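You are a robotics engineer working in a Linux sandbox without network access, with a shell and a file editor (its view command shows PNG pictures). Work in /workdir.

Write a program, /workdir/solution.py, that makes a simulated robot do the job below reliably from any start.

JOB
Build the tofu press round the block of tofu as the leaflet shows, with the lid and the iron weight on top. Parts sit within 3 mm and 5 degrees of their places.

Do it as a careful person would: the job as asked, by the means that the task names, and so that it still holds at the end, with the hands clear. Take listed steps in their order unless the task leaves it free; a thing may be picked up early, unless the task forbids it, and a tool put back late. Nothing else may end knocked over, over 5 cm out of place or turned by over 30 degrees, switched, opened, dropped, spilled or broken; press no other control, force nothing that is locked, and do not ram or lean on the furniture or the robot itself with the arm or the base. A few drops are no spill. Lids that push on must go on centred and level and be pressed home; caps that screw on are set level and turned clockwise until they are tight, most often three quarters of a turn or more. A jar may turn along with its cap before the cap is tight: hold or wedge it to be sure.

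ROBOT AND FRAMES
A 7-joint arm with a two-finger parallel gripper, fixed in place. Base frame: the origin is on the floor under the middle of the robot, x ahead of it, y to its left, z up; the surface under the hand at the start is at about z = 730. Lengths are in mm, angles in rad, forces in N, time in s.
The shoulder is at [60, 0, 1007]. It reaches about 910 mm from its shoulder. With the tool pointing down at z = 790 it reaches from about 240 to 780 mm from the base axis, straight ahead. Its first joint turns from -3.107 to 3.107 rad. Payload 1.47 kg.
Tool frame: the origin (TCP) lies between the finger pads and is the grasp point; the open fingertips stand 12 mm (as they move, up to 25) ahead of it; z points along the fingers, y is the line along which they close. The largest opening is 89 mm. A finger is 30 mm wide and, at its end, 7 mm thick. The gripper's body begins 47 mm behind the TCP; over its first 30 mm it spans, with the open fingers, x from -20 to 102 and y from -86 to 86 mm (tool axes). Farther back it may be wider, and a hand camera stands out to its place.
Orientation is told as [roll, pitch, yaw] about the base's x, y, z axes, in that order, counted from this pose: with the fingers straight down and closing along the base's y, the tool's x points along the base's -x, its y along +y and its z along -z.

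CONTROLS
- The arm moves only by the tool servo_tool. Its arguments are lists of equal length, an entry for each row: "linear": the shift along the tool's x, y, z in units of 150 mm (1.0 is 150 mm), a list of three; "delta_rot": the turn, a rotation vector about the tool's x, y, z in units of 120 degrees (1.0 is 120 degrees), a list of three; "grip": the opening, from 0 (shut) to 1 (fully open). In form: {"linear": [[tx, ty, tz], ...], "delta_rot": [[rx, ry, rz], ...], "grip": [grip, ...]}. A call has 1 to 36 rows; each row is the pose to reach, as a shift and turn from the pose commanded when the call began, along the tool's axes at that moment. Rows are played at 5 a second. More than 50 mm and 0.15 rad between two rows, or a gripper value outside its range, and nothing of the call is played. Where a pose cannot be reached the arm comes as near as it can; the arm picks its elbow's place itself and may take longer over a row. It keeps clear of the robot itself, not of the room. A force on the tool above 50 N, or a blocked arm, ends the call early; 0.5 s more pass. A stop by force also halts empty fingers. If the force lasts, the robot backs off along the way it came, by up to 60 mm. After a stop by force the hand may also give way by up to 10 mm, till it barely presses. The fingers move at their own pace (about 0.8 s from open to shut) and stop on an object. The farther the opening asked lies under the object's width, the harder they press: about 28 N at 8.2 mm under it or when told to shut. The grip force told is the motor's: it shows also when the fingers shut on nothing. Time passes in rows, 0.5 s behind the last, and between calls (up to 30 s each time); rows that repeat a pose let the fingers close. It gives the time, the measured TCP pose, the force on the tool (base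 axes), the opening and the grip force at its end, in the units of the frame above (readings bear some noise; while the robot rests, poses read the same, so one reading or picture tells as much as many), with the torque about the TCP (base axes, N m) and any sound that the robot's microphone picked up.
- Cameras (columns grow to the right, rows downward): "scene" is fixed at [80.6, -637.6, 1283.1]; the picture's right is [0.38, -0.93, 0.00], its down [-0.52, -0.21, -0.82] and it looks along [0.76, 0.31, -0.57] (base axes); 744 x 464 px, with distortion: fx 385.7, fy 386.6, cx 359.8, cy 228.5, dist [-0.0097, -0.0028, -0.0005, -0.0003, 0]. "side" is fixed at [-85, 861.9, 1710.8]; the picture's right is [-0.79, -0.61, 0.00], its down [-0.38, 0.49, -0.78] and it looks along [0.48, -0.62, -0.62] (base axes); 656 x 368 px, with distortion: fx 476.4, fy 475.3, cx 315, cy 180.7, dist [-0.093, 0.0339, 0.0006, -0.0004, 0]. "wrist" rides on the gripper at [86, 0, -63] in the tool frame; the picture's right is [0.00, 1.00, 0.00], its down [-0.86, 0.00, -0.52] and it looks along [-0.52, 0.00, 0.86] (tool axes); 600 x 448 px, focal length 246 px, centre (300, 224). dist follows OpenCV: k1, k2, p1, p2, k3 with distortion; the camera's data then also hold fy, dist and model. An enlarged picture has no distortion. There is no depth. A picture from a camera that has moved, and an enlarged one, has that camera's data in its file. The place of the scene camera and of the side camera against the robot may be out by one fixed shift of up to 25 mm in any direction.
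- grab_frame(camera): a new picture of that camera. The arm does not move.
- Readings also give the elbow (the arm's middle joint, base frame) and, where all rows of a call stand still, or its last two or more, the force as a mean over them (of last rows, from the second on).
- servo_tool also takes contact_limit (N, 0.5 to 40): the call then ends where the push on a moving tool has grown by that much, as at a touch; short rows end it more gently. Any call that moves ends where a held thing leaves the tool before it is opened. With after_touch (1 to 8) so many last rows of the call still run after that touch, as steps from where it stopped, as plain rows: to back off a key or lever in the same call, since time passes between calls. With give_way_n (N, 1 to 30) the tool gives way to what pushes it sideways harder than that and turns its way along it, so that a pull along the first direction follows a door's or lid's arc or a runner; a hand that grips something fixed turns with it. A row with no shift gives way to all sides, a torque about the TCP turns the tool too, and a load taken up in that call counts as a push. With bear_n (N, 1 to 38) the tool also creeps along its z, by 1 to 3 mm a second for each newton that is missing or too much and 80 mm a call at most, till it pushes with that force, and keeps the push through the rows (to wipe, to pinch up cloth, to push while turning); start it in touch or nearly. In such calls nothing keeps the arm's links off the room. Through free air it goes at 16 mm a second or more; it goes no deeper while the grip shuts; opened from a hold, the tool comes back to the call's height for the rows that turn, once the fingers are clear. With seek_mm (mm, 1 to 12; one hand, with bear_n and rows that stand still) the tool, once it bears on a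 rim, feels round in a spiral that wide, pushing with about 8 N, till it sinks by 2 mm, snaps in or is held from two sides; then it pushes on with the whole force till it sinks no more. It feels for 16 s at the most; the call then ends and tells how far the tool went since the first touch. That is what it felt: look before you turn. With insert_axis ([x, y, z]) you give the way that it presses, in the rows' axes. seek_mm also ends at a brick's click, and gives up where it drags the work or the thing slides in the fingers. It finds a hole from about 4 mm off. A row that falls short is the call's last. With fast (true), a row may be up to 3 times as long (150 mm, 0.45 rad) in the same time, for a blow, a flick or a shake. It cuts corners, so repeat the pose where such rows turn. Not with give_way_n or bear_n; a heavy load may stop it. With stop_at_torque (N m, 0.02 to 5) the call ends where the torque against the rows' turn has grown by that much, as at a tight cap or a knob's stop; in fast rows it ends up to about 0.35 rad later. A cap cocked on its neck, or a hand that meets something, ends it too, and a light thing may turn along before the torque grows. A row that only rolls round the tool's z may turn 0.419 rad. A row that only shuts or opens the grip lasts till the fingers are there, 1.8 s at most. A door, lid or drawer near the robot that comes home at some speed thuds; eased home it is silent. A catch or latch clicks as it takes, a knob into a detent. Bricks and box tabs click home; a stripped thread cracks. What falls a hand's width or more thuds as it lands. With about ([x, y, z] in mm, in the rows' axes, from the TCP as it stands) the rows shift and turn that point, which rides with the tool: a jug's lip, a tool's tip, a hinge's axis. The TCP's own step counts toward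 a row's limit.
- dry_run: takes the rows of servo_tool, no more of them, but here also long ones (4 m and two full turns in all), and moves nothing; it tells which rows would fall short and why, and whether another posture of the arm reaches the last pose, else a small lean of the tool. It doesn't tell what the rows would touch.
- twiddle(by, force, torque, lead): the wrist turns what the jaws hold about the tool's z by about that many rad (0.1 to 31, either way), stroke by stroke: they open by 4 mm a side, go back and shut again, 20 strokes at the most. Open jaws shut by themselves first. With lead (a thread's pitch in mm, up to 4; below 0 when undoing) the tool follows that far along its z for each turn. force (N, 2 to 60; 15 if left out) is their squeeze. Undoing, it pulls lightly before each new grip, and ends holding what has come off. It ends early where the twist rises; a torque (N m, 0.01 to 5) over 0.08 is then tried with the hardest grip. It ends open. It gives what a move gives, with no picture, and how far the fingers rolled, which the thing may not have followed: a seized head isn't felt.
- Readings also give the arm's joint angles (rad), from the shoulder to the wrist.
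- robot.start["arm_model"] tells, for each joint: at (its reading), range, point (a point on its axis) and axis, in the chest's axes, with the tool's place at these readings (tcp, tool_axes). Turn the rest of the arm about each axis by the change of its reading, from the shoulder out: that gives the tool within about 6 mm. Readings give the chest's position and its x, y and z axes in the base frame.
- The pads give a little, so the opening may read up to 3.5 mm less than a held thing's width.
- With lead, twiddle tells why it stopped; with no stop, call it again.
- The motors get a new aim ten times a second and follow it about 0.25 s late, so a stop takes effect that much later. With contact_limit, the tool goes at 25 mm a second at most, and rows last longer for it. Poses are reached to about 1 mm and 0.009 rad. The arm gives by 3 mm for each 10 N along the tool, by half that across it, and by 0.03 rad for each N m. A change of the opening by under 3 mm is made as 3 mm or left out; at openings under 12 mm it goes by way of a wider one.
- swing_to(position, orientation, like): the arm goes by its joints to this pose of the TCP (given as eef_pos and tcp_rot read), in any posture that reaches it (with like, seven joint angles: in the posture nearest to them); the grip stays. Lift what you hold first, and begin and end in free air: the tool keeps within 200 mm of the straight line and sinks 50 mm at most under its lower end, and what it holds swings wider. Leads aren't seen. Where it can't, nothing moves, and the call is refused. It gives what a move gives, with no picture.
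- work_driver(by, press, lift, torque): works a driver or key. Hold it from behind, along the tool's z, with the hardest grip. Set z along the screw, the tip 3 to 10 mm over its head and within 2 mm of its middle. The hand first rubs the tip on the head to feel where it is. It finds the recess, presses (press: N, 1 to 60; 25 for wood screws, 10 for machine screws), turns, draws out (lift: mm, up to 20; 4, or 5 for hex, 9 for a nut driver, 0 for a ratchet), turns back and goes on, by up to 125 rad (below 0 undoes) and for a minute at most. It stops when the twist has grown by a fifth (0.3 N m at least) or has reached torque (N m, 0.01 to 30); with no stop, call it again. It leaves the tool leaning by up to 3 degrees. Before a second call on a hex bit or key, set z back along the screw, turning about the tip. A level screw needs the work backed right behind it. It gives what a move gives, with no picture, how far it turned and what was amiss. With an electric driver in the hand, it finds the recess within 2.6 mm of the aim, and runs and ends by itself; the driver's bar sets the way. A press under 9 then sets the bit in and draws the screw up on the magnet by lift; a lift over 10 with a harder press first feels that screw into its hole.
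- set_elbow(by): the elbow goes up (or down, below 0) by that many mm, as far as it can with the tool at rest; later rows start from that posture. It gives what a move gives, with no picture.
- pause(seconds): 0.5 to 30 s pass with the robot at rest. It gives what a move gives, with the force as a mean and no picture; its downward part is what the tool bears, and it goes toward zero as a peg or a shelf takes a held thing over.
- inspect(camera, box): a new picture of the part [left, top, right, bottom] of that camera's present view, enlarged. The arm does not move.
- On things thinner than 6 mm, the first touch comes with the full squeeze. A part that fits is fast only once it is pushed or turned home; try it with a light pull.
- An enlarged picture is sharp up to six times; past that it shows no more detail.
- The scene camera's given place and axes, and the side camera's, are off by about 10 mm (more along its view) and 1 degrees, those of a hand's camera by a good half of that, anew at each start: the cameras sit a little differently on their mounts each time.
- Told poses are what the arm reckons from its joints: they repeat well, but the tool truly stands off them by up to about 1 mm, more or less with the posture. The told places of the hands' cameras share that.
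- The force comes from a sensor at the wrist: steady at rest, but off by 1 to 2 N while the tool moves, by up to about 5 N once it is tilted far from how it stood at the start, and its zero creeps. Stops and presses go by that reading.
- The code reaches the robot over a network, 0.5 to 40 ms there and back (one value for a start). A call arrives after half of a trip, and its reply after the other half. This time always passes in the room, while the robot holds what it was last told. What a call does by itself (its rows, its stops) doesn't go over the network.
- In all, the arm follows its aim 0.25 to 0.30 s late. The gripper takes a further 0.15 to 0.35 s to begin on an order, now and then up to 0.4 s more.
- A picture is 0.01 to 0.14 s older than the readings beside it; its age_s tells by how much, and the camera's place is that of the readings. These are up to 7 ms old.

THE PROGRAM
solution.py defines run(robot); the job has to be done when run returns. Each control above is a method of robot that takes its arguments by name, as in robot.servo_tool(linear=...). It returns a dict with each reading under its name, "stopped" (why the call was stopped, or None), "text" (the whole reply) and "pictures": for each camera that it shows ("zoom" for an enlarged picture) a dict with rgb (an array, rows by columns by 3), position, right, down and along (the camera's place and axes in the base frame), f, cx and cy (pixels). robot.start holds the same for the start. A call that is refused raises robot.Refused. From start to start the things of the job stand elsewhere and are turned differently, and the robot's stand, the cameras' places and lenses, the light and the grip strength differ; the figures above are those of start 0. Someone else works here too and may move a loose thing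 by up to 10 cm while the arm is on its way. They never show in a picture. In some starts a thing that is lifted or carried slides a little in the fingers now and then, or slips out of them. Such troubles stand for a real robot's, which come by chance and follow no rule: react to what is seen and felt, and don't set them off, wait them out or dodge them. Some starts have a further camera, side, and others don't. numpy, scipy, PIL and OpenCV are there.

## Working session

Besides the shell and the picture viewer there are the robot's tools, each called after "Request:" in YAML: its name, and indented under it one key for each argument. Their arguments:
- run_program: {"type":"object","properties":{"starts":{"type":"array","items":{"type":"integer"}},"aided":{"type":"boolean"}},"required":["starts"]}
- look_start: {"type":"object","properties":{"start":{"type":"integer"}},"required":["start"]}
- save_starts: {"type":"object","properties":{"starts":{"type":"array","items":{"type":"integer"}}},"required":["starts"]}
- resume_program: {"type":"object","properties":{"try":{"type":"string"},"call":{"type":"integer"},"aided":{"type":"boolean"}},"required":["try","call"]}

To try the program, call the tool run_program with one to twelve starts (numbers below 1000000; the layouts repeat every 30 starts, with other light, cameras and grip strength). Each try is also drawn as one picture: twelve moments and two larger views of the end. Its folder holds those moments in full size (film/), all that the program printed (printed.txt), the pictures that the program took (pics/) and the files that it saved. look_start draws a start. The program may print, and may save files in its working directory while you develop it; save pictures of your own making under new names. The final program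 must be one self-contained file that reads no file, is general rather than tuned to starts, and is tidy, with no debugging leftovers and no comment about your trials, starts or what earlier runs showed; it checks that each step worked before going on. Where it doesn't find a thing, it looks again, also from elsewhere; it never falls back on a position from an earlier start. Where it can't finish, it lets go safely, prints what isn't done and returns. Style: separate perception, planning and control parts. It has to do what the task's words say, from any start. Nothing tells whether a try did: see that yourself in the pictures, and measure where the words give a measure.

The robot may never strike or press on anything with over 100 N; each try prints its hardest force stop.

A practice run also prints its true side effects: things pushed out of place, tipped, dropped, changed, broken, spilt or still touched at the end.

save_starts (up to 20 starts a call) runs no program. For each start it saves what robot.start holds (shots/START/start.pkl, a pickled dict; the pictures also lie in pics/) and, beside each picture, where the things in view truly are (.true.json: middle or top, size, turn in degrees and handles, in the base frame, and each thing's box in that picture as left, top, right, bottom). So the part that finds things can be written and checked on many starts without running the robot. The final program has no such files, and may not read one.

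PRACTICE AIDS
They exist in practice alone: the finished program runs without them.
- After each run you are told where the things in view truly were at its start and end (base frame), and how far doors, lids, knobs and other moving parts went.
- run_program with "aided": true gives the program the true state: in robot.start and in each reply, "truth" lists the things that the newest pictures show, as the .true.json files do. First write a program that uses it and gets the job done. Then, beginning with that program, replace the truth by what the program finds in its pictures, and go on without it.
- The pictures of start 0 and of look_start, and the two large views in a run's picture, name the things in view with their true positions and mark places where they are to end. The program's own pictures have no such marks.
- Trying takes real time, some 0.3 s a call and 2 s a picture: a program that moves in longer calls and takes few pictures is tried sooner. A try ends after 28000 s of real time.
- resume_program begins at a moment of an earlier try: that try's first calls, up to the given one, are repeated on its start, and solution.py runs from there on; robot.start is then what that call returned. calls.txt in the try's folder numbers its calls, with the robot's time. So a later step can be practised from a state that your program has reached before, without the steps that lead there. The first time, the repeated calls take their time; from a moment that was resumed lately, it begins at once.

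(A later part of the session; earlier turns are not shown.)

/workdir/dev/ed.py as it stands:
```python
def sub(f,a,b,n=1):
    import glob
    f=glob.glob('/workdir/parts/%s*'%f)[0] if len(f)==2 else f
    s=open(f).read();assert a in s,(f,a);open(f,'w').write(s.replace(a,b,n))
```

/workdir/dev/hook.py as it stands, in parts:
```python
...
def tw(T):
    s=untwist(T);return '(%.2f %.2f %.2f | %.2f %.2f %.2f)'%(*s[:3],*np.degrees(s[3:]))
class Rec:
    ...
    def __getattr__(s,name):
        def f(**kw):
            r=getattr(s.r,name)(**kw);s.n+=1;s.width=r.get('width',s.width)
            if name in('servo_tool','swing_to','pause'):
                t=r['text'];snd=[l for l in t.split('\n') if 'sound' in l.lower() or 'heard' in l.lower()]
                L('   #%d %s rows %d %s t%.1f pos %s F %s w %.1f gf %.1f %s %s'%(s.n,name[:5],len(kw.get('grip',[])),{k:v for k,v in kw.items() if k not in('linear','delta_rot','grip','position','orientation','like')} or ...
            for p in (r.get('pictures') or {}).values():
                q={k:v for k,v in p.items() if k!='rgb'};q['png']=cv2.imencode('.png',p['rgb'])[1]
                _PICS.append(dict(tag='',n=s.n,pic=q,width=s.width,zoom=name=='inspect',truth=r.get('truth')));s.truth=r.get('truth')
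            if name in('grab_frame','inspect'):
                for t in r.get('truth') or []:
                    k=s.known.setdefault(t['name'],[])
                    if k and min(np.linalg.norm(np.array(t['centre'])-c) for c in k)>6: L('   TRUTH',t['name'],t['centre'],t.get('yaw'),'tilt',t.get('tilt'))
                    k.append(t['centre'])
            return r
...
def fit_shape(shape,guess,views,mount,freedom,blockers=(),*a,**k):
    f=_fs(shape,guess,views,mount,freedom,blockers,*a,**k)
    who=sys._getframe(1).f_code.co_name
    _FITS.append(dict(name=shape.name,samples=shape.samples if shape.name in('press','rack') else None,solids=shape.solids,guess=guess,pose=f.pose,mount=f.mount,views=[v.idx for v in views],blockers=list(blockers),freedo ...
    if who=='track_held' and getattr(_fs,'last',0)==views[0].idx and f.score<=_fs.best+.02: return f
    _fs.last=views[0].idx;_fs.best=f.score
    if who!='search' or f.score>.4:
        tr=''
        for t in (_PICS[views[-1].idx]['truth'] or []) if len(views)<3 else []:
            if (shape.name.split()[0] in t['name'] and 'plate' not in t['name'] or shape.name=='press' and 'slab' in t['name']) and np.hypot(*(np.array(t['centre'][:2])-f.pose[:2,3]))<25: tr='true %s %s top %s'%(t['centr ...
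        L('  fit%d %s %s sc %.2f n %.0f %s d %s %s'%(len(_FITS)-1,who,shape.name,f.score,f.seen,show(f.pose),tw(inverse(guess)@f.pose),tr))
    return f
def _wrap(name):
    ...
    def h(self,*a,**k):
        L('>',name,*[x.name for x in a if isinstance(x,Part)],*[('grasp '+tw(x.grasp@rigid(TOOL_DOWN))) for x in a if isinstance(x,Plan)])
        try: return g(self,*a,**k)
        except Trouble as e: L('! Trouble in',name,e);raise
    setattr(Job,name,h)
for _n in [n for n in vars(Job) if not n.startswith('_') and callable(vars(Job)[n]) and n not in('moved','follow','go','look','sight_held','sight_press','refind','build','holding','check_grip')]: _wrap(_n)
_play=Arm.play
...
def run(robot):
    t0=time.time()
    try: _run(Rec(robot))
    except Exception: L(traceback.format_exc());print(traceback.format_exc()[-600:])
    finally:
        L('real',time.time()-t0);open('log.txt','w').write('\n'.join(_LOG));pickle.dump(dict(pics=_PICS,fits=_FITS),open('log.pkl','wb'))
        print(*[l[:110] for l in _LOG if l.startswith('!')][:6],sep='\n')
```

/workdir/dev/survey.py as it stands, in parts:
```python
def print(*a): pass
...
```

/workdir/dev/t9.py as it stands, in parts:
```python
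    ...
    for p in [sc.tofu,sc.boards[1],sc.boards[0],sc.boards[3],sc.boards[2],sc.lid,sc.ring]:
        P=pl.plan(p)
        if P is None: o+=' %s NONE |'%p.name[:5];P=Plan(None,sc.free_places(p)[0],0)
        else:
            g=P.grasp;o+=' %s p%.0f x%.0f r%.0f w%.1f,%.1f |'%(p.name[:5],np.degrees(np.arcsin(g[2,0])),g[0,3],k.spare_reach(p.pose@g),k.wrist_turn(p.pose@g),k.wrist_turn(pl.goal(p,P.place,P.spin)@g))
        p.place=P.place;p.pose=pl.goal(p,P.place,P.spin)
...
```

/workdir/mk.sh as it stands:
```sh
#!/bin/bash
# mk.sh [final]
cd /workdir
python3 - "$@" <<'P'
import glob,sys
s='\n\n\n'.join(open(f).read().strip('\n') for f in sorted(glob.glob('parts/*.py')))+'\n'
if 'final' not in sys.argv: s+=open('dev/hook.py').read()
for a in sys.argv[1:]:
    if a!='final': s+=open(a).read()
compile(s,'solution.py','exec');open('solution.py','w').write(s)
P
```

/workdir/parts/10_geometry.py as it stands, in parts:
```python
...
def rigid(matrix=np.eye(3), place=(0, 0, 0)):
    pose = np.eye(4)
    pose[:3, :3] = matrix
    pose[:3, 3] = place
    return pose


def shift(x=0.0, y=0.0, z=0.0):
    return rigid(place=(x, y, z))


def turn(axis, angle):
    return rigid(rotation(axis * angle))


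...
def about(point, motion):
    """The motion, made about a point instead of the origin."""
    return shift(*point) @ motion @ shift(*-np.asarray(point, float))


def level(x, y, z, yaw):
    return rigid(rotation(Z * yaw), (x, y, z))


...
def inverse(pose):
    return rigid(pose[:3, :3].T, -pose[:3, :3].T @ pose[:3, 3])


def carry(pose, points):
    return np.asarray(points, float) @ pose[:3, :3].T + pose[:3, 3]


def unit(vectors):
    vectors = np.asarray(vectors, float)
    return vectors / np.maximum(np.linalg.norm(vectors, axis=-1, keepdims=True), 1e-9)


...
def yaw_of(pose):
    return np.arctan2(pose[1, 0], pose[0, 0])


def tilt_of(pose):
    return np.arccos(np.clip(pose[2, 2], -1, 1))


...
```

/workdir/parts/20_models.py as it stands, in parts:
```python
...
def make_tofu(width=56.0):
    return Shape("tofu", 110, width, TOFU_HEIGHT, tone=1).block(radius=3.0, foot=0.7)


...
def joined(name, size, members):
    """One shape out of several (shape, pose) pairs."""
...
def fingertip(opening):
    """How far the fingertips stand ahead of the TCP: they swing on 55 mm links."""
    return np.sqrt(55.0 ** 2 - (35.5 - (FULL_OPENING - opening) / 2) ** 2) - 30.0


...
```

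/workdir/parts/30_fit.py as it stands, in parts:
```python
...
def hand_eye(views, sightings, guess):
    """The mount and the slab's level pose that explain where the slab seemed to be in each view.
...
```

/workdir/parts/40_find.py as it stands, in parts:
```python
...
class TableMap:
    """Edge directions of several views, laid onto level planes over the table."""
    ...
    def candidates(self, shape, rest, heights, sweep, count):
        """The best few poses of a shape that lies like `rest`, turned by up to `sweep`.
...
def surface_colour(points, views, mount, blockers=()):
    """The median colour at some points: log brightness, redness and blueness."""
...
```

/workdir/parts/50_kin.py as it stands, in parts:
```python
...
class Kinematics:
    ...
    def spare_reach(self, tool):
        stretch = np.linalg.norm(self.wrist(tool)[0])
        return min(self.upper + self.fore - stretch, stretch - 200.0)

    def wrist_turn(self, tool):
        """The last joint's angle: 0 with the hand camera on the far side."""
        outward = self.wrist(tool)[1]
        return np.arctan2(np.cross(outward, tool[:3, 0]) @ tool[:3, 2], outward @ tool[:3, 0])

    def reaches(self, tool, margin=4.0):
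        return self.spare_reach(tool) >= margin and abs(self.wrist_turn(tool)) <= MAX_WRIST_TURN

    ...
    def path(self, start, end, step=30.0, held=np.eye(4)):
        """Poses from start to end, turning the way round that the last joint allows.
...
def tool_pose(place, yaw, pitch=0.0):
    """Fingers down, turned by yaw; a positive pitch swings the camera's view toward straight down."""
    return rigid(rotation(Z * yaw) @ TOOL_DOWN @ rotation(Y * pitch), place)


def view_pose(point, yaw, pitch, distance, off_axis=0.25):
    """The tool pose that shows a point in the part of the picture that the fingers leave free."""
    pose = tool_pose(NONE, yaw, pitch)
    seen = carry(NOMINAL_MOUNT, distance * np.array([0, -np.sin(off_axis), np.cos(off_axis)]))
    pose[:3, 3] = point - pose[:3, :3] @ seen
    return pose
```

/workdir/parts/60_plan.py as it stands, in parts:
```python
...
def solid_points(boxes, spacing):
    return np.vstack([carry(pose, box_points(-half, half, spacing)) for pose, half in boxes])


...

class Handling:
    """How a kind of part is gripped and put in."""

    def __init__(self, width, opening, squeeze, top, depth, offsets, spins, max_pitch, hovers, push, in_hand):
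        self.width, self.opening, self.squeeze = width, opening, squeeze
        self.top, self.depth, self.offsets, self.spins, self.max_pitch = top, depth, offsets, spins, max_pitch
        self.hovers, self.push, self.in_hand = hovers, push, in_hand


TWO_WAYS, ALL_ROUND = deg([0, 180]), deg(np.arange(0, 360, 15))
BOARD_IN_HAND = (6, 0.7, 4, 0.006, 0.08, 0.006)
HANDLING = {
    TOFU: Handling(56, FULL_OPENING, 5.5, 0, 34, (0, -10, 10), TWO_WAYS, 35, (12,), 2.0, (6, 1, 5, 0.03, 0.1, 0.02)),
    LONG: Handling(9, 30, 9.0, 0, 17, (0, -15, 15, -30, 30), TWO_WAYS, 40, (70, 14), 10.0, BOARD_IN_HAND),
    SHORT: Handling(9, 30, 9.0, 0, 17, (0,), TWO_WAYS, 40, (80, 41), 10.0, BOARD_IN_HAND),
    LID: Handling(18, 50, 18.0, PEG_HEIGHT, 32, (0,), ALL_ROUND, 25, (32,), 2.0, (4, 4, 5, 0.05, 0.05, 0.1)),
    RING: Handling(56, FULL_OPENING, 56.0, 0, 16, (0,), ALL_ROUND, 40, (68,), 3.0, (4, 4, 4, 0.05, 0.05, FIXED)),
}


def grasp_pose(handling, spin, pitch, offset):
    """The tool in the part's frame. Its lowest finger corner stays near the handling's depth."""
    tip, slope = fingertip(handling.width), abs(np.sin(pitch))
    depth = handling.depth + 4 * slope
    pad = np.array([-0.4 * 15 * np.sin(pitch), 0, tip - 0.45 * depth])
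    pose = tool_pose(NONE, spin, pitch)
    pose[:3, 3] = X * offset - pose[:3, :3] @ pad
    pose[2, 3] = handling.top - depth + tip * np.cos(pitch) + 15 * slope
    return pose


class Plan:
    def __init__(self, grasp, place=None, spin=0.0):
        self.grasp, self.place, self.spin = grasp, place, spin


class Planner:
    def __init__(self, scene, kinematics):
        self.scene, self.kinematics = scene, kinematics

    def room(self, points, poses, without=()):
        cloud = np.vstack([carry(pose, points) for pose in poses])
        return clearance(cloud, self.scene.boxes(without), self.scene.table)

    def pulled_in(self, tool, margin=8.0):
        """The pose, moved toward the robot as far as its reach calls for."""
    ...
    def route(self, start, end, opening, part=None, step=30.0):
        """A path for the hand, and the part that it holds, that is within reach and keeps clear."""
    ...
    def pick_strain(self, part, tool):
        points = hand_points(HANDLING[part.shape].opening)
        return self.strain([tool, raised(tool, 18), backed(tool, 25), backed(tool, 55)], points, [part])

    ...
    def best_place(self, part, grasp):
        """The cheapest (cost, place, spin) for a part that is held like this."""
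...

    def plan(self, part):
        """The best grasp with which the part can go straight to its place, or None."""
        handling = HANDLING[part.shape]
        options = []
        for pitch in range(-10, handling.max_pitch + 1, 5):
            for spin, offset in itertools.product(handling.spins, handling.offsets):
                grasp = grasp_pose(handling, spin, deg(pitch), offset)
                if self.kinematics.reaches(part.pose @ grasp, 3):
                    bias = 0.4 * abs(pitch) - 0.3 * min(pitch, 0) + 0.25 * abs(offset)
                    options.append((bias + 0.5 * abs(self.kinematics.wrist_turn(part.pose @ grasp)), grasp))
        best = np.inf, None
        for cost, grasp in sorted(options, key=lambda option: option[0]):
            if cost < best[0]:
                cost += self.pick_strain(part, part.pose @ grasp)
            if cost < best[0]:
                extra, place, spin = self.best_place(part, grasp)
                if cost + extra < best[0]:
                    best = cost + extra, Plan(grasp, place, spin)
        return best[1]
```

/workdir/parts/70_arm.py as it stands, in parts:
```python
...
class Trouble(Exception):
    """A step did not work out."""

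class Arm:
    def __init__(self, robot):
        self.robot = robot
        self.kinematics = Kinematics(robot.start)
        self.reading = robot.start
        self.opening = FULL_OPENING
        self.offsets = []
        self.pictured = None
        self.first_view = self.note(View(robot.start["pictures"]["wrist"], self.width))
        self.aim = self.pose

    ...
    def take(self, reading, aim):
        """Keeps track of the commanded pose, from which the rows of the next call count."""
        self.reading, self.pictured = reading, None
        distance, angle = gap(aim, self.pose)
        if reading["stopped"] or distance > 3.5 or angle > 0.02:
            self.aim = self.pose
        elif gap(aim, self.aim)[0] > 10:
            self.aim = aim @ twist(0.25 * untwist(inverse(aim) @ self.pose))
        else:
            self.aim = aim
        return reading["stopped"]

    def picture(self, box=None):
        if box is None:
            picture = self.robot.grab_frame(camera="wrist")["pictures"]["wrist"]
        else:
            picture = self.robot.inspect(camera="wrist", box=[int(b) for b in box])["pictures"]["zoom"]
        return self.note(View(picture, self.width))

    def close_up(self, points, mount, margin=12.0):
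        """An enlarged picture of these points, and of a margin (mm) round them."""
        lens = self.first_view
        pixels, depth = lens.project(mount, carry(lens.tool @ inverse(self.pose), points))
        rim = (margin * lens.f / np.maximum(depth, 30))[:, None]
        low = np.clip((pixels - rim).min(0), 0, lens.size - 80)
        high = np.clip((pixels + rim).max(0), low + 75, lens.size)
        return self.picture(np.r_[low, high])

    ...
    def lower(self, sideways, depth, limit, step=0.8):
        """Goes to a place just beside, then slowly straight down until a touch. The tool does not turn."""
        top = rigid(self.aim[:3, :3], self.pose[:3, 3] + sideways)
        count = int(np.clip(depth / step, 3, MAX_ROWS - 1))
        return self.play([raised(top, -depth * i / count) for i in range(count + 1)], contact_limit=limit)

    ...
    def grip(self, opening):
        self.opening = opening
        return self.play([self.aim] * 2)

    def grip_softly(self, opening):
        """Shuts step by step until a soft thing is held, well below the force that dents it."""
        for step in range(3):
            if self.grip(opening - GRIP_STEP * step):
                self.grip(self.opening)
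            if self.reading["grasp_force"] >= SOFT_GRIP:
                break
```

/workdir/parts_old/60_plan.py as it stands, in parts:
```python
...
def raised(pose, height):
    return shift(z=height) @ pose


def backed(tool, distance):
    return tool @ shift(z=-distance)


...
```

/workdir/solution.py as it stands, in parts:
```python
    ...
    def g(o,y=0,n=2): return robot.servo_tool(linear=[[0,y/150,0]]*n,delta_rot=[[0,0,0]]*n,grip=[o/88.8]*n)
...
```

```bash
cd /workdir && cat > parts/45_scene.py <<'E'
# =============================================================================
# Perception: what is where
# =============================================================================

ON_TABLE = (12, 12, 1.0, FIXED, FIXED, 0.15)
STANDING = (12, 12, 2.5, 0.003, 0.003, 0.15)
LOOSE = (12, 12, 8, 0.1, 0.1, 0.15)
UNCALIBRATED = (12, 12, 12, 0.03, 0.03, 0.15)
BUILT_IN = (3, 3, 1.2, 0.003, 0.003, 0.03)
WIDE_REACHES = (10, 6, 3, 1.5, 1.5)
NEAR_REACHES = (5, 3, 1.5, 1.5)
SLIPS = [(sink, swing) for swing in (0, -7, 7) for sink in (0, 4, 9)]


class Part:
    """A part of the press: where it is, and the places on the slab that it may take."""

    def __init__(self, shape, places):
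        self.shape, self.places = shape, places
        self.name = shape.name
        self.pose = None
        self.place = None


def looks_right(shape, colour):
    """Whether a colour, taken against the slab's grey, can be that of the part."""
    bright, red, blue = colour
    if shape is RING:
        return bright < -0.5
    if shape is TOFU:
        return bright > 0.45 and red < 0.12 or bright > -0.4 and -0.03 < red < 0.11 and -0.23 < blue < -0.035
    return bright > -0.9 and red > 0.0 and red - blue > 0.2


def face_points(shape, pose):
    """Points spread over the part's upper face."""
    up = np.argmax(np.abs(pose[2, :3]))
    spread = [np.linspace(-0.33, 0.33, 4) if k != up else [0.5 * np.sign(pose[2, up])] for k in range(3)]
    return carry(pose, np.array(list(itertools.product(*spread))) * shape.size - Z * shape.size[2] / 2)


def levelled(pose, z=None):
    return level(pose[0, 3], pose[1, 3], pose[2, 3] if z is None else z, yaw_of(pose))


def area_round(pose, reach):
    return [(centre - reach, centre + reach) for centre in pose[:2, 3]]


class Scene:
    def __init__(self):
        self.mount = NOMINAL_MOUNT
        self.table = TABLE_Z
        self.slab = self.rack = self.leaflet = self.grey = None
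        self.survey = []
        wall, lid = LONG.size[2] - GROOVE_DEPTH, TOFU_HEIGHT + LID_THICKNESS
        self.tofu = Part(TOFU, [shift(z=TOFU_HEIGHT)])
        grooves = [shift(0, s * GROOVE_Y, wall) for s in (-1, 1)]
        slots = [level(s * SLOT_X, 0, wall, deg(90)) for s in (-1, 1)]
        self.boards = [Part(LONG, grooves), Part(LONG, grooves), Part(SHORT, slots), Part(SHORT, slots)]
        self.lid = Part(LID, [shift(z=lid)])
        self.ring = Part(RING, [shift(z=lid + RING_HEIGHT)])
        self.parts = [self.tofu, *self.boards, self.lid, self.ring]

    def placed(self):
        return [part for part in self.parts if part.place is not None]

    def free_places(self, part):
        taken = [other.place for other in self.placed()]
        return [place for place in part.places if not any(place is t for t in taken)]

    def set_slab(self, pose):
        """The parts that are built in move with the slab."""
        for part in self.placed():
            part.pose = pose @ inverse(self.slab) @ part.pose
        self.slab = pose

    def boxes(self, without=(), grow=0.0):
        """Everything known that stands on the table."""
        things = [(SLAB, self.slab), (RACK, self.rack)] + [(p.shape, p.pose) for p in self.parts if p not in without]
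        boxes = [b for shape, pose in things if pose is not None and shape not in without
                 for b in shape.boxes(pose, grow)]
        if self.leaflet is not None:
            sheet = self.leaflet @ rigid(np.c_[X, np.cross(LEAFLET_UP, X), LEAFLET_UP])
            boxes.append((sheet @ shift(0, 20, 150), np.array([210, 22, 150]) + grow))
        return boxes

    def press(self):
        """The slab with the parts that are built in, as one shape."""
        members = [(part.shape, inverse(self.slab) @ part.pose) for part in self.placed()]
        return joined("press", SLAB.size, [(SLAB, np.eye(4)), *members])

    # ---- following things from picture to picture

    def track(self, part, views, freedom=None, reaches=WIDE_REACHES):
        """Fits a part near where it was last seen."""
        freedom = freedom or (LOOSE if part.shape is TOFU else STANDING)
        return fit_shape(part.shape, part.pose, views, self.mount, freedom, self.boxes([part], 1.5), reaches)

    def track_held(self, part, view):
        """Fits a part between the pads, where it can only slide and swing. Tofu is as narrow as the grip."""
        shape = make_tofu(view.opening) if part.shape is TOFU else part.shape
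        across = view.tool[:3, 1]
        forward = unit(np.cross(across, part.pose[:3, 2]))
        pads = rigid(np.c_[forward, across, np.cross(forward, across)],
                     carry(view.tool, Z * (fingertip(view.opening) - 10)))
        held = inverse(pads) @ part.pose
        spin = yaw_of(held) if shape in (LID, RING) else np.pi * round(yaw_of(held) / np.pi)
        held = level(held[0, 3], 0, held[2, 3], spin)
        model = joined(shape.name, shape.size, [(shape, held)])
        play = 0.02 if part.shape is TOFU else 0.005
        freedom = (5, 0.7, 4, play, 0.08, 0.1 if shape is LID else play)
        best = None
        for sink, swing in SLIPS:
            guess = pads @ turn(Y, deg(swing)) @ shift(z=-sink)
            fit = fit_shape(model, guess, [view], self.mount, freedom, (), (6, 3, 1.5, 1.5))
            if best is None or fit.score > best.score + 0.02:
                best = fit
            if best.score > 0.72 and gap(pads, best.pose)[0] < 2.5:
                break
        best.pose = best.pose @ held
        return best

    def track_press(self, views):
        anchor = levelled(self.slab, self.table + SLAB_HEIGHT)
        return fit_shape(self.press(), self.slab, views, self.mount, BUILT_IN,
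                         self.boxes([SLAB, *self.placed()], 2.0), NEAR_REACHES, anchor=anchor)

    # ---- searching

    def search(self, table_map, shape, rest, heights, sweep, freedom=ON_TABLE, without=(), count=5):
        """Fits of the likeliest places of a shape, the best first."""
        blockers = self.boxes([shape, *without], 1.5)
        fits = []
        for _, guess in table_map.candidates(shape, shift(z=self.table) @ rest, heights, sweep, count):
            fit = fit_shape(shape, guess, table_map.views, self.mount, freedom, blockers, (8, 4, 2, 1.5))
            if fit.seen > 15:
                fits.append(fit)
        return sorted(fits, key=lambda fit: -fit.score)

    def sight_slab(self, view, area):
        """Where the slab seems to be in one view, before the camera is calibrated."""
        fits = self.search(TableMap([view], self.mount, area), SLAB, shift(z=SLAB_HEIGHT), [0], np.pi,
                           UNCALIBRATED, count=2)
        return next((fit for fit in fits if fit.seen > 100 and fit.score > 0.36), None)

    def spot_slab(self, views):
        fits = [fit for fit in (self.sight_slab(view, WORK_AREA) for view in views) if fit]
        if fits:
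            self.slab = levelled(max(fits, key=lambda fit: fit.score * min(fit.seen, 250)).pose, TABLE_Z + SLAB_HEIGHT)
        return bool(fits)

    def calibrate(self, views):
        """Finds how the hand camera sits on its mount, and the table's height, from views of the slab."""
        sightings = [(view, self.sight_slab(view, area_round(self.slab, 160))) for view in views]
        sightings = [(view, fit.pose @ turn(Z, np.pi * (fit.pose[:3, 0] @ self.slab[:3, 0] < 0)))
                     for view, fit in sightings if fit and fit.score > 0.55]
        if len(sightings) < 4:
            return False
        views, poses = zip(*sightings)
        mount, slab, error = hand_eye(views, poses, self.slab)
        fit = fit_shape(SLAB, slab, views, mount, (20, 20, 3, FIXED, FIXED, 0.1), (), (3, 2, 1.5, 1.5),
                        (3, 3, 3, 0.006, 0.006, 0.006))
        if error > 1.0 or fit.score < 0.55:
            return False
        self.slab, self.mount, self.table = fit.pose, fit.mount, fit.pose[2, 3] - SLAB_HEIGHT
        middle = np.array([(x, y, 0) for x in range(-45, 46, 15) for y in (-18, -8, 8, 18)])
        self.grey = surface_colour(carry(self.slab, middle), views, self.mount)
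        return True

    def find_press(self, table_map):
        """Finds the slab again, with what is built on it."""
        heights = sorted({0, *(part.place[2, 3] for part in self.placed() if part.shape in (TOFU, LONG))})
        fits = self.search(table_map, self.press(), shift(z=SLAB_HEIGHT), heights, 2 * np.pi,
                           without=[SLAB, *self.placed()], count=3)
        if not fits or fits[0].score < 0.45:
            return False
        pose = fits[0].pose
        self.set_slab(pose @ turn(Z, np.pi * (pose[:3, 0] @ self.slab[:3, 0] < 0)))
        return True

    def find_leaflet(self, table_map):
        fits = self.search(table_map, LEAFLET, np.eye(4), [2], 2 * np.pi, count=3)
        if fits and fits[0].score > 0.35:
            self.leaflet = fits[0].pose
        return self.leaflet is not None

    def find_rack(self, table_map):
        fits = self.search(table_map, FULL_RACK, shift(z=RACK.size[2]), [58, 66], 2 * np.pi,
                           without=[RACK, *self.boards], count=3)
        if not fits or fits[0].score < 0.45:
            return False
        self.rack = fits[0].pose
        for board, (_, place) in zip(self.boards, RACK_PLACES[::-1]):
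            board.pose = self.rack @ place
        return True

    def is_known(self, part, pose):
        """Whether another part is already known to be at this pose."""
        return any(other is not part and other.pose is not None
                   and np.linalg.norm((other.pose - pose)[:3, 3]) < 15 for other in self.parts)

    def find_part(self, part, table_map):
        shape = part.shape
        lift = {TOFU: 4, LONG: RACK_FLOOR, SHORT: RACK_FLOOR}.get(shape, 0)
        fits = self.search(table_map, shape, shift(z=shape.size[2] + lift), [0], 0 if shape is RING else np.pi,
                           LOOSE if shape is TOFU else STANDING, [part], count=8)
        for fit in fits:
            colour = surface_colour(face_points(shape, fit.pose), table_map.views, self.mount, self.boxes([part]))
            if (fit.score > 0.42 and colour is not None and looks_right(shape, colour - self.grey)
                    and not self.is_known(part, fit.pose)):
                part.pose = fit.pose
                return True
        return False

    def is_bare(self, points):
        """Whether the survey shows nothing but the green table top at these points."""
        for point in points:
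            colour = surface_colour(point[None], self.survey, self.mount, self.boxes(grow=3))
            if colour is None or max((colour - self.grey)[1:]) > -0.06:
                return False
        return True
E
cat > /tmp/e2.py <<'E'
exec(open('/workdir/dev/ed.py').read())
s=open('/workdir/parts/60_plan.py').read()
a=s.index('class Handling:');b=s.index('class Planner:')
s=s[:a]+'''class Handling:
    """How a kind of part is gripped and put in.

    width: across the grip. opening: on the way in. top, depth: the fingers reach
    that deep under that height. offsets, spins: the grips to choose from.
    hovers: the heights over its place at which it is lined up. push: the force that seats it.
    """

    def __init__(self, width, opening, top, depth, offsets, spins, hovers, push):
        self.width, self.opening, self.top, self.depth = width, opening, top, depth
        self.offsets, self.spins, self.hovers, self.push = offsets, spins, hovers, push


TWO_WAYS, ALL_ROUND = deg([0, 180]), deg(np.arange(0, 360, 15))
HANDLING = {
    TOFU: Handling(56, FULL_OPENING, 0, 34, (0, -10, 10), TWO_WAYS, (45, 12), 2.0),
    LONG: Handling(9, 36, 0, 18, (0, -15, 15, -30, 30), TWO_WAYS, (70, 14), 10.0),
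    SHORT: Handling(9, 36, 0, 18, (0,), TWO_WAYS, (80, 41), 10.0),
    LID: Handling(18, 50, PEG_HEIGHT, 32, (0,), ALL_ROUND, (60, 30), 2.0),
    RING: Handling(56, FULL_OPENING, 0, 18, (0,), ALL_ROUND, (68,), 3.0),
}


def grasp_pose(handling, spin, pitch, offset):
    """The tool in the part's frame. Its lowest finger corner stays near the handling's depth."""
    tip, slope = fingertip(handling.width), abs(np.sin(pitch))
    depth = handling.depth + 4 * slope
    pad = np.array([-0.4 * 15 * np.sin(pitch), 0, tip - 0.45 * depth])
    pose = tool_pose(NONE, spin, pitch)
    pose[:3, 3] = X * offset - pose[:3, :3] @ pad
    pose[2, 3] = handling.top - depth + tip * np.cos(pitch) + 15 * slope
    return pose


def tipping(shape, angle):
    """A part tipped about its lower long edge."""
    return about((0, -np.sign(angle) * shape.size[1] / 2, -shape.size[2]), turn(X, angle))


class Plan:
    """The tool's pose on a part once the fingers have tipped it by `lean`, and where the part goes."""

    def __init__(self, grasp, lean=np.eye(4), target=None):
        self.grasp, self.lean, self.target = grasp, lean, target

    def tool(self, part):
        return part.pose @ self.lean @ self.grasp


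'''+s[b:]
a=s.index('    def plan(self, part):')
s=s[:a]+'''    def grips(self, part, pitches, offsets, leans):
        """The plans whose grip is within reach, each with a cost, the cheapest first."""
        handling = HANDLING[part.shape]
        options = []
        for pitch, offset, lean, spin in itertools.product(pitches, offsets, leans, handling.spins):
            plan = Plan(grasp_pose(handling, spin, deg(pitch), offset), tipping(part.shape, deg(lean)))
            if self.kinematics.reaches(plan.tool(part), 3):
                cost = 0.4 * abs(pitch) - 0.3 * min(pitch, 0) + 0.25 * abs(offset) + 2.0 * abs(lean)
                options.append((cost + 0.5 * abs(self.kinematics.wrist_turn(plan.tool(part))), plan))
        return sorted(options, key=lambda option: option[0])

    def plan(self, part):
        """The cost and plan of the best grip with which the part can go straight to its place."""
        leans = (0, -3, 3, -5, 5, -7, 7, -10, 10) if part.shape in (LONG, SHORT) else (0,)
        best = np.inf, None
        for cost, plan in self.grips(part, range(-10, 36, 5), HANDLING[part.shape].offsets, leans):
            if cost < best[0]:
                cost += self.pick_strain(part, plan.tool(part))
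            if cost < best[0]:
                cost += self.best_place(part, plan.grasp)[0]
            if cost < best[0]:
                best = cost, plan
        return best
'''
open('/workdir/parts/60_plan.py','w').write(s)
sub('70','''    def picture(self, box=None):
''','''    def settle(self):
        """Lets the arm come to rest; the force is then a mean."""
        if not self.still:
            self.reading, self.still = self.robot.pause(seconds=0.7), True

    def picture(self, box=None):
        self.settle()
''')
sub('70',"        self.pictured = None\n","        self.pictured, self.still = None, True\n")
sub('70',"        self.reading, self.pictured = reading, None\n","        self.reading, self.pictured, self.still = reading, None, False\n")
sub('70',"        lens = self.first_view\n","        self.settle()\n        lens = self.first_view\n")
E
python3 /tmp/e2.py
cat > parts/80_job.py <<'E'
# =============================================================================
# The job
# =============================================================================

SURVEY = ((-30, 90), (-330, 90), (-250, 270), (30, 270), (330, 270), (250, 90))
SLAB_VIEWS = ((90, -25, 290), (130, 10, 230), (180, 0, 290), (270, -25, 290), (270, 30, 270))
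LOOKING_OPENING = 14.0
CARRY_HEIGHT = 118.0
SURVEY_HEIGHT = 1100.0
MAX_TROUBLES = 14


class Moved(Trouble):
    """A part is not where it was last seen."""


class Slipped(Trouble):
    """The held part has left the fingers."""


def corners(shape, pose):
    return solid_points(shape.boxes(pose), 1000)


class Job:
    def __init__(self, robot):
        self.arm = Arm(robot)
        self.scene = Scene()
        self.planner = Planner(self.scene, self.arm.kinematics)
        self.held = self.grasp = self.origin = None

    # ---- moving

    def felt(self, stopped):
        """Follows the held part through a move, and notices when it is gone."""
        part = self.held
        if part is not None:
            part.pose = self.arm.pose @ inverse(self.grasp)
            if not self.arm.holds(HANDLING[part.shape].width):
                self.held = None
                raise Slipped(f"the {part.name} slipped out of the fingers")
        return stopped

    def follow(self, path, **options):
        stopped = self.felt(self.arm.follow(path, **options))
        if stopped:
            raise Trouble(f"a move was stopped: {stopped}")

    def go(self, target):
        self.follow(self.planner.route(self.arm.aim, target, self.arm.opening, self.held))

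    def creep(self, target, limit):
        """A short straight move that ends at a touch."""
        return self.felt(self.arm.follow(self.arm.kinematics.path(self.arm.aim, target, 5), contact_limit=limit))

    def rise(self, height):
        if height > 1:
            self.follow(self.planner.rise(self.arm.aim, height))

    # ---- looking

    def look(self, shape, pose, margin=12.0):
        return self.arm.close_up(corners(shape, pose), self.scene.mount, margin)

    def clear_view(self):
        """Empty fingers are nearly shut for wide views, in which they then hide the least."""
        if self.held is None:
            self.arm.opening = LOOKING_OPENING

    def survey(self, nudge=0.0):
        arm = self.arm
        self.rise(min(SURVEY_HEIGHT, TABLE_Z + 250) - arm.pose[2, 3])
        self.clear_view()
        self.follow(self.planner.rise(arm.aim, max(SURVEY_HEIGHT - arm.pose[2, 3], 1), 30))
        views = []
        for y, yaw in SURVEY:
            pose = self.planner.pulled_in(tool_pose((540 + nudge, y, SURVEY_HEIGHT - abs(nudge)), deg(yaw + nudge / 4)))
            if self.scene.survey or views:
                self.go(pose)
            else:
                arm.swing(pose)
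            views.append(arm.picture())
        self.scene.survey = views
        return views

    def views_round(self, pose):
        """Three wide views of a place on the table."""
        self.rise(self.scene.table + 220 - self.arm.pose[2, 3])
        self.clear_view()
        point, views = np.r_[pose[:2, 3], self.scene.table + 40], []
        bearing = np.arctan2(point[1], point[0])
        for yaw in (100, 180, 260):
            self.go(self.planner.pulled_in(view_pose(point, bearing + deg(yaw), 0, 340)))
            views.append(self.arm.picture())
        return views

    def search(self, find, last_seen, name):
        """Looks for a thing round where it was last seen, then twice over the whole table."""
        mount = self.scene.mount
        if last_seen is not None and find(TableMap(self.views_round(last_seen), mount, area_round(last_seen, 230))):
            return
        for nudge in (60, -60):
            if find(TableMap(self.survey(nudge), mount)):
                return
        raise Stuck(f"the {name} was not found")

    def locate(self, part):
        self.search(lambda table_map: self.scene.find_part(part, table_map), part.pose, part.name)

    def calibrate(self):
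        scene = self.scene
        for nudge in (0, 60, -60):
            if scene.spot_slab(self.survey(nudge)):
                views = []
                for yaw, pitch, distance in SLAB_VIEWS:
                    self.go(self.planner.pulled_in(view_pose(scene.slab[:3, 3], deg(yaw), deg(pitch), distance)))
                    views.append(self.look(SLAB, scene.slab, 25))
                if scene.calibrate(views):
                    return
        raise Stuck("the slab was not found")

    def find_all(self):
        scene = self.scene
        table_map = TableMap(scene.survey, scene.mount)
        scene.find_leaflet(table_map)
        if not scene.find_rack(table_map):
            self.search(scene.find_rack, None, "rack")
        for part in (scene.tofu, scene.lid, scene.ring):
            if not scene.find_part(part, table_map):
                self.locate(part)

    def sight(self, part):
        """Fits a loose part afresh. Returns how far it lies from where it was thought to be."""
        fit = self.scene.track(part, [self.look(part.shape, part.pose, 20)])
        if fit.score < 0.6:
            raise Moved(f"the {part.name} is not where it was")
        change = np.abs(corners(part.shape, fit.pose) - corners(part.shape, part.pose)).max()
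        part.pose = fit.pose
        return change

    def sight_held(self):
        part = self.held
        view = self.look(part.shape, part.pose)
        self.felt(None)
        fit = self.scene.track_held(part, view)
        if fit.score < 0.4:
            raise Trouble(f"the {part.name} was not made out in the fingers")
        part.pose, self.grasp = fit.pose, inverse(fit.pose) @ view.tool

    def sight_press(self):
        """Fits the press afresh. Returns whether it is about where it was."""
        scene = self.scene
        fit = scene.track_press([self.look(SLAB, scene.slab)])
        if fit.score >= 0.5:
            scene.set_slab(fit.pose)
        return fit.score >= 0.5

    # ---- handling

    def approach(self, part, plan):
        """Brings the open fingers round a part, looking twice on the way."""
        self.arm.opening = HANDLING[part.shape].opening
        for distance in (120, 50):
            self.go(self.planner.pulled_in(backed(plan.tool(part), distance), 3))
            self.sight(part)
        if not self.arm.kinematics.reaches(plan.tool(part), 0.5):
            raise Trouble(f"the {part.name} lies farther off than it seemed")
        if self.creep(plan.tool(part), 3.0):
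            raise Moved(f"the fingers met something on their way to the {part.name}")

    def take(self, part, plan):
        arm, handling = self.arm, HANDLING[part.shape]
        self.approach(part, plan)
        if part.shape is TOFU:
            arm.grip_softly(handling.width)
        else:
            arm.grip(0)
        if not arm.holds(handling.width):
            raise Moved(f"the {part.name} is not between the fingers")
        self.held, self.origin = part, part.pose
        self.grasp = inverse(part.pose @ plan.lean) @ arm.pose
        self.rise(self.scene.table + CARRY_HEIGHT - corners(part.shape, part.pose)[:, 2].min())
        self.sight_held()

    def release(self):
        part, self.held = self.held, None
        self.arm.grip(HANDLING[part.shape].width + 12)
        self.rise(70)

    def line_up(self, part, place, spin, height):
        """Holds the part at a height over its place, as the pictures of both show it."""
        for _ in range(4):
            if self.creep(raised(self.planner.goal(part, place, spin), height) @ self.grasp, 3.0):
                return False
            self.sight_held()
            if not self.sight_press():
                return False
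            distance, angle = gap(part.pose, raised(self.planner.goal(part, place, spin), height))
            if distance < 2.0 and angle < 0.012:
                return True
        return distance < 3.0 and angle < 0.025

    def seat(self, part, goal):
        """Lowers the part till it bears. Returns whether it then stands at its place's height."""
        foot = -Z * (35 if part.shape is SHORT else part.shape.size[2])
        miss = carry(goal, foot) - carry(part.pose, foot)
        push = HANDLING[part.shape].push
        if not self.felt(self.arm.lower(miss * (1, 1, 0), 2.5 - miss[2], push)):
            self.felt(self.arm.lower(NONE, 2.5, push / 2))
        if (part.pose - goal)[2, 3] > 2.5:
            self.sight_held()
        return (part.pose - goal)[2, 3] < 2.5

    def put(self, part):
        hovers = HANDLING[part.shape].hovers
        for _ in range(4):
            _, place, spin = self.planner.best_place(part, self.grasp)
            if place is None:
                raise Trouble(f"the place of the {part.name} is out of reach")
            self.go(self.planner.pulled_in(raised(self.planner.goal(part, place, spin), hovers[0] + 25) @ self.grasp, 3))
            if not self.sight_press():
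                self.search(self.scene.find_press, self.scene.slab, "slab")
                continue
            if all(self.line_up(part, place, spin, height) for height in hovers):
                if self.seat(part, self.planner.goal(part, place, spin)):
                    self.release()
                    part.place, part.pose = place, self.planner.goal(part, place, spin)
                    return
            self.rise(self.planner.goal(part, place, spin)[2, 3] + hovers[0] + 25 - part.pose[2, 3])
            self.sight_held()
        raise Trouble(f"the {part.name} did not go in")

    def check(self, part):
        """Looks whether a part that was let go sits in its place."""
        scene = self.scene
        goal = part.pose
        view = self.look(SLAB, scene.slab)
        press = scene.track_press([view])
        fit = scene.track(part, [view], BUILT_IN, NEAR_REACHES)

    def put_back(self):
        """Sets the held part down where it was taken."""
        part = self.held
        self.rise(self.scene.table + CARRY_HEIGHT - corners(part.shape, part.pose)[:, 2].min())
        self.go(self.planner.pulled_in(raised(self.origin, 40) @ self.grasp, 3))
        self.creep(raised(self.origin, 15) @ self.grasp, 3.0)
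        self.felt(self.arm.lower(NONE, 25, 2.0))
        self.release()

    def next_part(self):
        """The next part in the leaflet's order, with its plan; of two like boards, the easier one."""
        loose = [part for part in self.scene.parts if part.place is None]
        options = [(*self.planner.plan(part), part) for part in loose if part.shape is loose[0].shape]
        _, plan, part = min(options, key=lambda option: option[0])
        return part, plan

    def recover(self, part, trouble):
        if self.held is not None:
            self.put_back()
            return
        self.arm.grip(HANDLING[part.shape].opening)
        self.creep(backed(self.arm.aim, 40), 10.0)
        self.locate(part)

    def build(self):
        self.calibrate()
        self.find_all()
        troubles = 0
        while len(self.scene.placed()) < len(self.scene.parts):
            part, plan = self.next_part()
            if plan is None:
                raise Stuck(f"the {part.name} is out of reach")
            try:
                self.take(part, plan)
                self.put(part)
                self.check(part)
            except Trouble as trouble:
                print(f"Trying again: {trouble}.")
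                troubles += 1
                if troubles > MAX_TROUBLES:
                    raise Stuck(str(trouble))
                self.recover(part, trouble)


def run(robot):
    job = Job(robot)
    try:
        job.build()
    except (Stuck, Trouble) as trouble:
        print("Not done:", trouble)
E
cat > /tmp/e3.py <<'E'
exec(open('/workdir/dev/ed.py').read())
sub('70','''class Arm:''','''class Stuck(Exception):
    """The job cannot be finished."""


class Arm:''')
sub('70','''    def grip_softly(self, opening):
        """Shuts step by step until a soft thing is held, well below the force that dents it."""
        for step in range(3):
            if self.grip(opening - GRIP_STEP * step):''','''    def holds(self, width):
        return self.reading["grasp_force"] > 1.5 and -4 - width / 6 < self.width - width < 6

    def grip_softly(self, width):
        """Shuts step by step until a soft thing is held, well below the force that dents it."""
        for step in range(3):
            if self.grip(width - 5.5 - GRIP_STEP * step):''')
sub('/workdir/dev/hook.py',"'moved','follow','go','look','sight_held','sight_press','refind','build','holding','check_grip'","'felt','follow','go','look','sight_held','sight_press','sight','build','creep','rise','clear_view','line_up','next_part','approach','release'")
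sub('/workdir/dev/hook.py',"('grasp '+tw(x.grasp@rigid(TOOL_DOWN)))","('grasp '+tw(x.grasp@rigid(TOOL_DOWN))+tw(x.lean))")
sub('/workdir/dev/hook.py',"samples=shape.samples if shape.name in('press','rack') else None","samples=None if shape in (SLAB,TOFU,LONG,SHORT,LID,RING,LEAFLET) else shape.samples.astype('f4')")
sub('/workdir/dev/hook.py',"if name in('servo_tool','swing_to','pause'):","if name in('servo_tool','swing_to'):")
sub('/workdir/dev/hook.py',"except Trouble as e:","except (Trouble,Stuck) as e:")
sub('/workdir/dev/hook.py',"        print(*[l[:110] for l in _LOG if l.startswith('!')][:6],sep='\\n')\n","")
sub('/workdir/dev/t9.py',"P=pl.plan(p)","P=pl.plan(p)[1]")
sub('/workdir/dev/t9.py',"P=Plan(None,sc.free_places(p)[0],0)","P=Plan(None);P.place=sc.free_places(p)[0];P.spin=0")
sub('/workdir/dev/t9.py',"g=P.grasp;o+=' %s p%.0f x%.0f r%.0f w%.1f,%.1f |'%(p.name[:5],np.degrees(np.arcsin(g[2,0])),g[0,3],k.spare_reach(p.pose@g),k.wrist_turn(p.pose@g),k.wrist_turn(pl.goal(p,P.place,P.spin)@g))","g=P.grasp;_,P.place,P.spin=pl.best_place(p,g);o+=' %s p%.0f x%.0f l%.0f r%.0f|'%(p.name[:5],np.degrees(np.arcsin(g[2,0])),g[0,3],np.degrees(tilt_of(P.lean)),k.spare_reach(P.tool(p)))")
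E
python3 /tmp/e3.py && ./mk.sh && python3 dev/t9.py | grep -E "NONE|l[1-9]|p[1-9]"
```

```text
1  tofu p0 x0 l0 r114| long  p0 x0 l0 r77| long  p0 x0 l0 r26| short p0 x0 l0 r178| short p0 x0 l0 r128| lid p5 x0 l0 r38| ring  p0 x0 l0 r100| 5.4
2  tofu p0 x0 l0 r92| long  p0 x0 l0 r69| long  p0 x0 l0 r26| short p0 x0 l0 r152| short p0 x0 l0 r112| lid p5 x0 l0 r35| ring  p0 x0 l0 r67| 4.9
3  tofu p0 x0 l0 r38| long  p0 x0 l0 r95| long  p0 x0 l0 r59| short p0 x0 l0 r160| short p0 x0 l0 r129| lid NONE | ring  p0 x0 l0 r63| 4.4
4  tofu p0 x0 l0 r44| long  p0 x0 l0 r122| long  p0 x0 l0 r73| short p0 x0 l0 r219| short p0 x0 l0 r171| lid p0 x0 l0 r32| ring  p10 x-1 l0 r26| 4.3
5  tofu NONE | long  p0 x0 l0 r56| long  p5 x1 l0 r27| short p0 x0 l0 r135| short p0 x0 l0 r97| lid p0 x0 l0 r26| ring  p0 x0 l0 r178| 6.7
6  tofu p0 x0 l0 r206| long  p0 x0 l0 r53| long  p0 x0 l3 r21| short p0 x0 l0 r149| short p0 x0 l0 r102| lid p0 x0 l0 r51| ring  p5 x-0 l0 r18| 4.9
7  tofu p0 x0 l0 r69| long  p0 x0 l0 r164| long  p0 x0 l0 r114| short p0 x0 l0 r185| short p0 x0 l0 r215| lid p0 x0 l0 r58| ring  p25 x3 l0 r27| 4.1
11  tofu p0 x0 l0 r223| long  p0 x0 l0 r31| long  p0 x0 l7 r20| short p0 x0 l0 r136| short p0 x0 l0 r84| lid p0 x0 l0 r55| ring  p0 x0 l0 r136| 3.5
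12  tofu p0 x0 l0 r196| long  p0 x0 l0 r46| long  p0 x0 l5 r24| short p0 x0 l0 r149| short p0 x0 l0 r98| lid p5 x-0 l0 r36| ring  p0 x0 l0 r18| 3.8
13  tofu p0 x0 l0 r218| long  p0 x0 l0 r96| long  p0 x0 l0 r62| short p0 x0 l0 r158| short p0 x0 l0 r129| lid p0 x0 l0 r28| ring  p10 x-1 l0 r18| 3.1
14  tofu p0 x0 l0 r201| long  p0 x0 l0 r21| long  p5 x1 l7 r17| short p0 x0 l0 r118| short p0 x0 l0 r70| lid p0 x0 l0 r33| ring  p0 x0 l0 r55| 5.9
15  tofu p0 x0 l0 r146| long  p0 x0 l0 r147| long  p0 x0 l0 r99| short p0 x0 l0 r206| short p0 x0 l0 r196| lid p10 x-1 l0 r27| ring  p0 x0 l0 r70| 3.8
16  tofu p0 x0 l0 r150| long  p0 x0 l0 r51| long  p0 x0 l3 r19| short p0 x0 l0 r147| short p0 x0 l0 r100| lid p0 x0 l0 r39| ring  p0 x0 l0 r89| 5.4
17  tofu p0 x0 l0 r83| long  p0 x0 l0 r35| long  p10 x2 l0 r28| short p0 x0 l0 r104| short p0 x0 l0 r72| lid p0 x0 l0 r23| ring  p35 x-1 l0 r19| 3.4
18  tofu NONE | long  p0 x0 l0 r125| long  p0 x0 l0 r77| short p0 x0 l0 r221| short p0 x0 l0 r174| lid p0 x0 l0 r38| ring  p0 x0 l0 r169| 3.9
19  tofu p0 x0 l0 r143| long  p0 x0 l0 r99| long  p0 x0 l0 r71| short p0 x0 l0 r145| short p0 x0 l0 r124| lid p10 x-0 l0 r21| ring  p0 x0 l0 r72| 3.7
```

Request:
run_program:
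  starts: [0,6,11,14]
  aided: true

```text
start 0: the program ran to its end; ended at 287 s after 172 calls; force stops 0; side effects: none; picture: runs/022_start0/film.png
truly, at the start (base frame, mm): grooved stone slab middle [660.0, 30.0, 743.0], turned 66.0 degrees; firm tofu block middle [387.0, 31.0, 754.0], turned -17.0 degrees; long mould board middle [658.0, 294.0, 777.0], turned -121.0 degrees; short mould board middle [569.0, 347.0, 773.0], turned -121.0 degrees; long mould board middle [703.0, 268.0, 777.0], turned -121.0 degrees; short mould board middle [613.0, 320.0, 773.0], turned -121.0 degrees; pressing lid middle [682.0, -251.0, 765.0], turned -84.0 degrees; iron ring weight middle [601.0, -315.0, 745.0], turned 179.0 degrees; blue tofu plate middle [555.0, -190.0, 734.0], turned -90.0 degrees
truly, at the end (base frame, mm): grooved stone slab middle [660.0, 30.0, 743.0], turned 66.0 degrees; firm tofu block middle [660.0, 30.0, 780.0], turned 66.0 degrees; long mould board middle [694.0, 16.0, 787.0], turned -114.0 degrees; short mould board middle [568.0, 347.0, 773.0], turned -121.0 degrees; long mould board middle [732.0, 253.0, 750.0], turned -121.0 degrees; short mould board middle [613.0, 321.0, 773.0], turned -121.0 degrees; pressing lid middle [682.0, -251.0, 765.0], turned -84.0 degrees; iron ring weight middle [601.0, -315.0, 745.0], turned 179.0 degrees; board holder middle [636.0, 307.0, 740.0], turned -121.0 degrees
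Trying again: a move was stopped: stopped in row 9: the held thing left the tool; the commanded pose is now the measured one.
Trying again: the long board slipped out of the fingers.
Not done: the long board was not found

start 6: the program ran to its end; ended at 149 s after 80 calls; force stops 0; side effects: none; picture: runs/022_start6/film.png
truly, at the start (base frame, mm): grooved stone slab middle [513.0, -2.0, 743.0], turned 2.0 degrees; firm tofu block middle [498.0, -279.0, 760.0], turned -70.0 degrees; long mould board middle [690.0, 224.0, 777.0], turned -91.0 degrees; short mould board middle [586.0, 227.0, 773.0], turned -91.0 degrees; long mould board middle [742.0, 223.0, 777.0], turned -91.0 degrees; short mould board middle [638.0, 226.0, 773.0], turned -91.0 degrees; pressing lid middle [732.0, -29.0, 765.0], turned 87.0 degrees; iron ring weight middle [742.0, -256.0, 745.0], turned -83.0 degrees; board holder middle [664.0, 225.0, 740.0], turned -91.0 degrees
truly, at the end (base frame, mm): grooved stone slab middle [513.0, -2.0, 743.0], turned 2.0 degrees; firm tofu block middle [498.0, -279.0, 760.0], turned -70.0 degrees; long mould board middle [690.0, 224.0, 777.0], turned -91.0 degrees; short mould board middle [586.0, 227.0, 773.0], turned -91.0 degrees; long mould board middle [742.0, 223.0, 777.0], turned -91.0 degrees; short mould board middle [638.0, 226.0, 773.0], turned -91.0 degrees; pressing lid middle [732.0, -29.0, 765.0], turned 87.0 degrees; iron ring weight middle [742.0, -256.0, 745.0], turned -83.0 degrees; board holder middle [664.0, 225.0, 740.0], turned -91.0 degrees
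Not done: the tofu was not found

start 11: the program ran to its end; ended at 501 s after 321 calls; force stops 0; side effects: none; picture: runs/022_start11/film.png
truly, at the start (base frame, mm): grooved stone slab middle [626.0, 92.0, 743.0], turned 118.0 degrees; firm tofu block middle [511.0, -214.0, 763.0], turned 94.0 degrees; long mould board middle [636.0, 381.0, 777.0], turned -57.0 degrees; short mould board middle [549.0, 324.0, 773.0], turned -57.0 degrees; long mould board middle [679.0, 409.0, 777.0], turned -57.0 degrees; short mould board middle [592.0, 352.0, 773.0], turned -57.0 degrees; pressing lid middle [715.0, -134.0, 765.0], turned -109.0 degrees; iron ring weight middle [511.0, -378.0, 745.0], turned 34.0 degrees; blue tofu plate middle [519.0, -168.0, 734.0], turned -96.0 degrees
truly, at the end (base frame, mm): grooved stone slab middle [626.0, 92.0, 743.0], turned 118.0 degrees; firm tofu block middle [626.0, 93.0, 780.0], turned 118.0 degrees; long mould board middle [658.0, 110.0, 787.0], turned 118.0 degrees; short mould board middle [597.0, 148.0, 791.0], turned -152.0 degrees; long mould board middle [594.0, 75.0, 787.0], turned -62.0 degrees; short mould board middle [656.0, 38.0, 791.0], turned -152.0 degrees; pressing lid middle [626.0, 93.0, 839.0], turned -62.0 degrees; iron ring weight middle [627.0, 94.0, 831.0], turned 96.0 degrees; leaflet middle [919.0, 207.0, 863.0], turned -83.0 degrees; board holder middle [614.0, 366.0, 740.0], turned -57.0 degrees; blue tofu plate middle [519.0, -168.0, 734.0], turned -96.0 degrees
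Trying again: the ring weight slipped out of the fingers.
Trying again: the ring weight slipped out of the fingers.

start 14: the program ran to its end; ended at 666 s after 450 calls; force stops 0; side effects: none; picture: runs/022_start14/film.png
truly, at the start (base frame, mm): grooved stone slab middle [494.0, 100.0, 743.0], turned 30.0 degrees; firm tofu block middle [554.0, -172.0, 763.0], turned -39.0 degrees; long mould board middle [665.0, 353.0, 777.0], turned -79.0 degrees; short mould board middle [563.0, 333.0, 773.0], turned -79.0 degrees; long mould board middle [716.0, 364.0, 777.0], turned -79.0 degrees; short mould board middle [614.0, 343.0, 773.0], turned -79.0 degrees; pressing lid middle [750.0, -37.0, 765.0], turned -32.0 degrees; iron ring weight middle [703.0, -188.0, 745.0], turned 48.0 degrees; board holder middle [639.0, 348.0, 740.0], turned -79.0 degrees
truly, at the end (base frame, mm): grooved stone slab middle [494.0, 100.0, 743.0], turned 30.0 degrees; firm tofu block middle [495.0, 100.0, 780.0], turned 29.0 degrees; long mould board middle [513.0, 69.0, 787.0], turned -151.0 degrees; short mould board middle [578.0, 301.0, 798.0], turned 13.0 degrees; long mould board middle [651.0, 322.0, 797.0], turned 21.0 degrees; short mould board middle [619.0, 331.0, 773.0], turned -78.0 degrees; pressing lid middle [750.0, -37.0, 765.0], turned -32.0 degrees; iron ring weight middle [703.0, -188.0, 745.0], turned 48.0 degrees; board holder middle [648.0, 340.0, 740.0], turned -78.0 degrees
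Trying again: the long board did not go in.
Trying again: the short board did not go in.
Trying again: the short board is not where it was.
Trying again: the short board is not where it was.
Not done: the short board was not found
```

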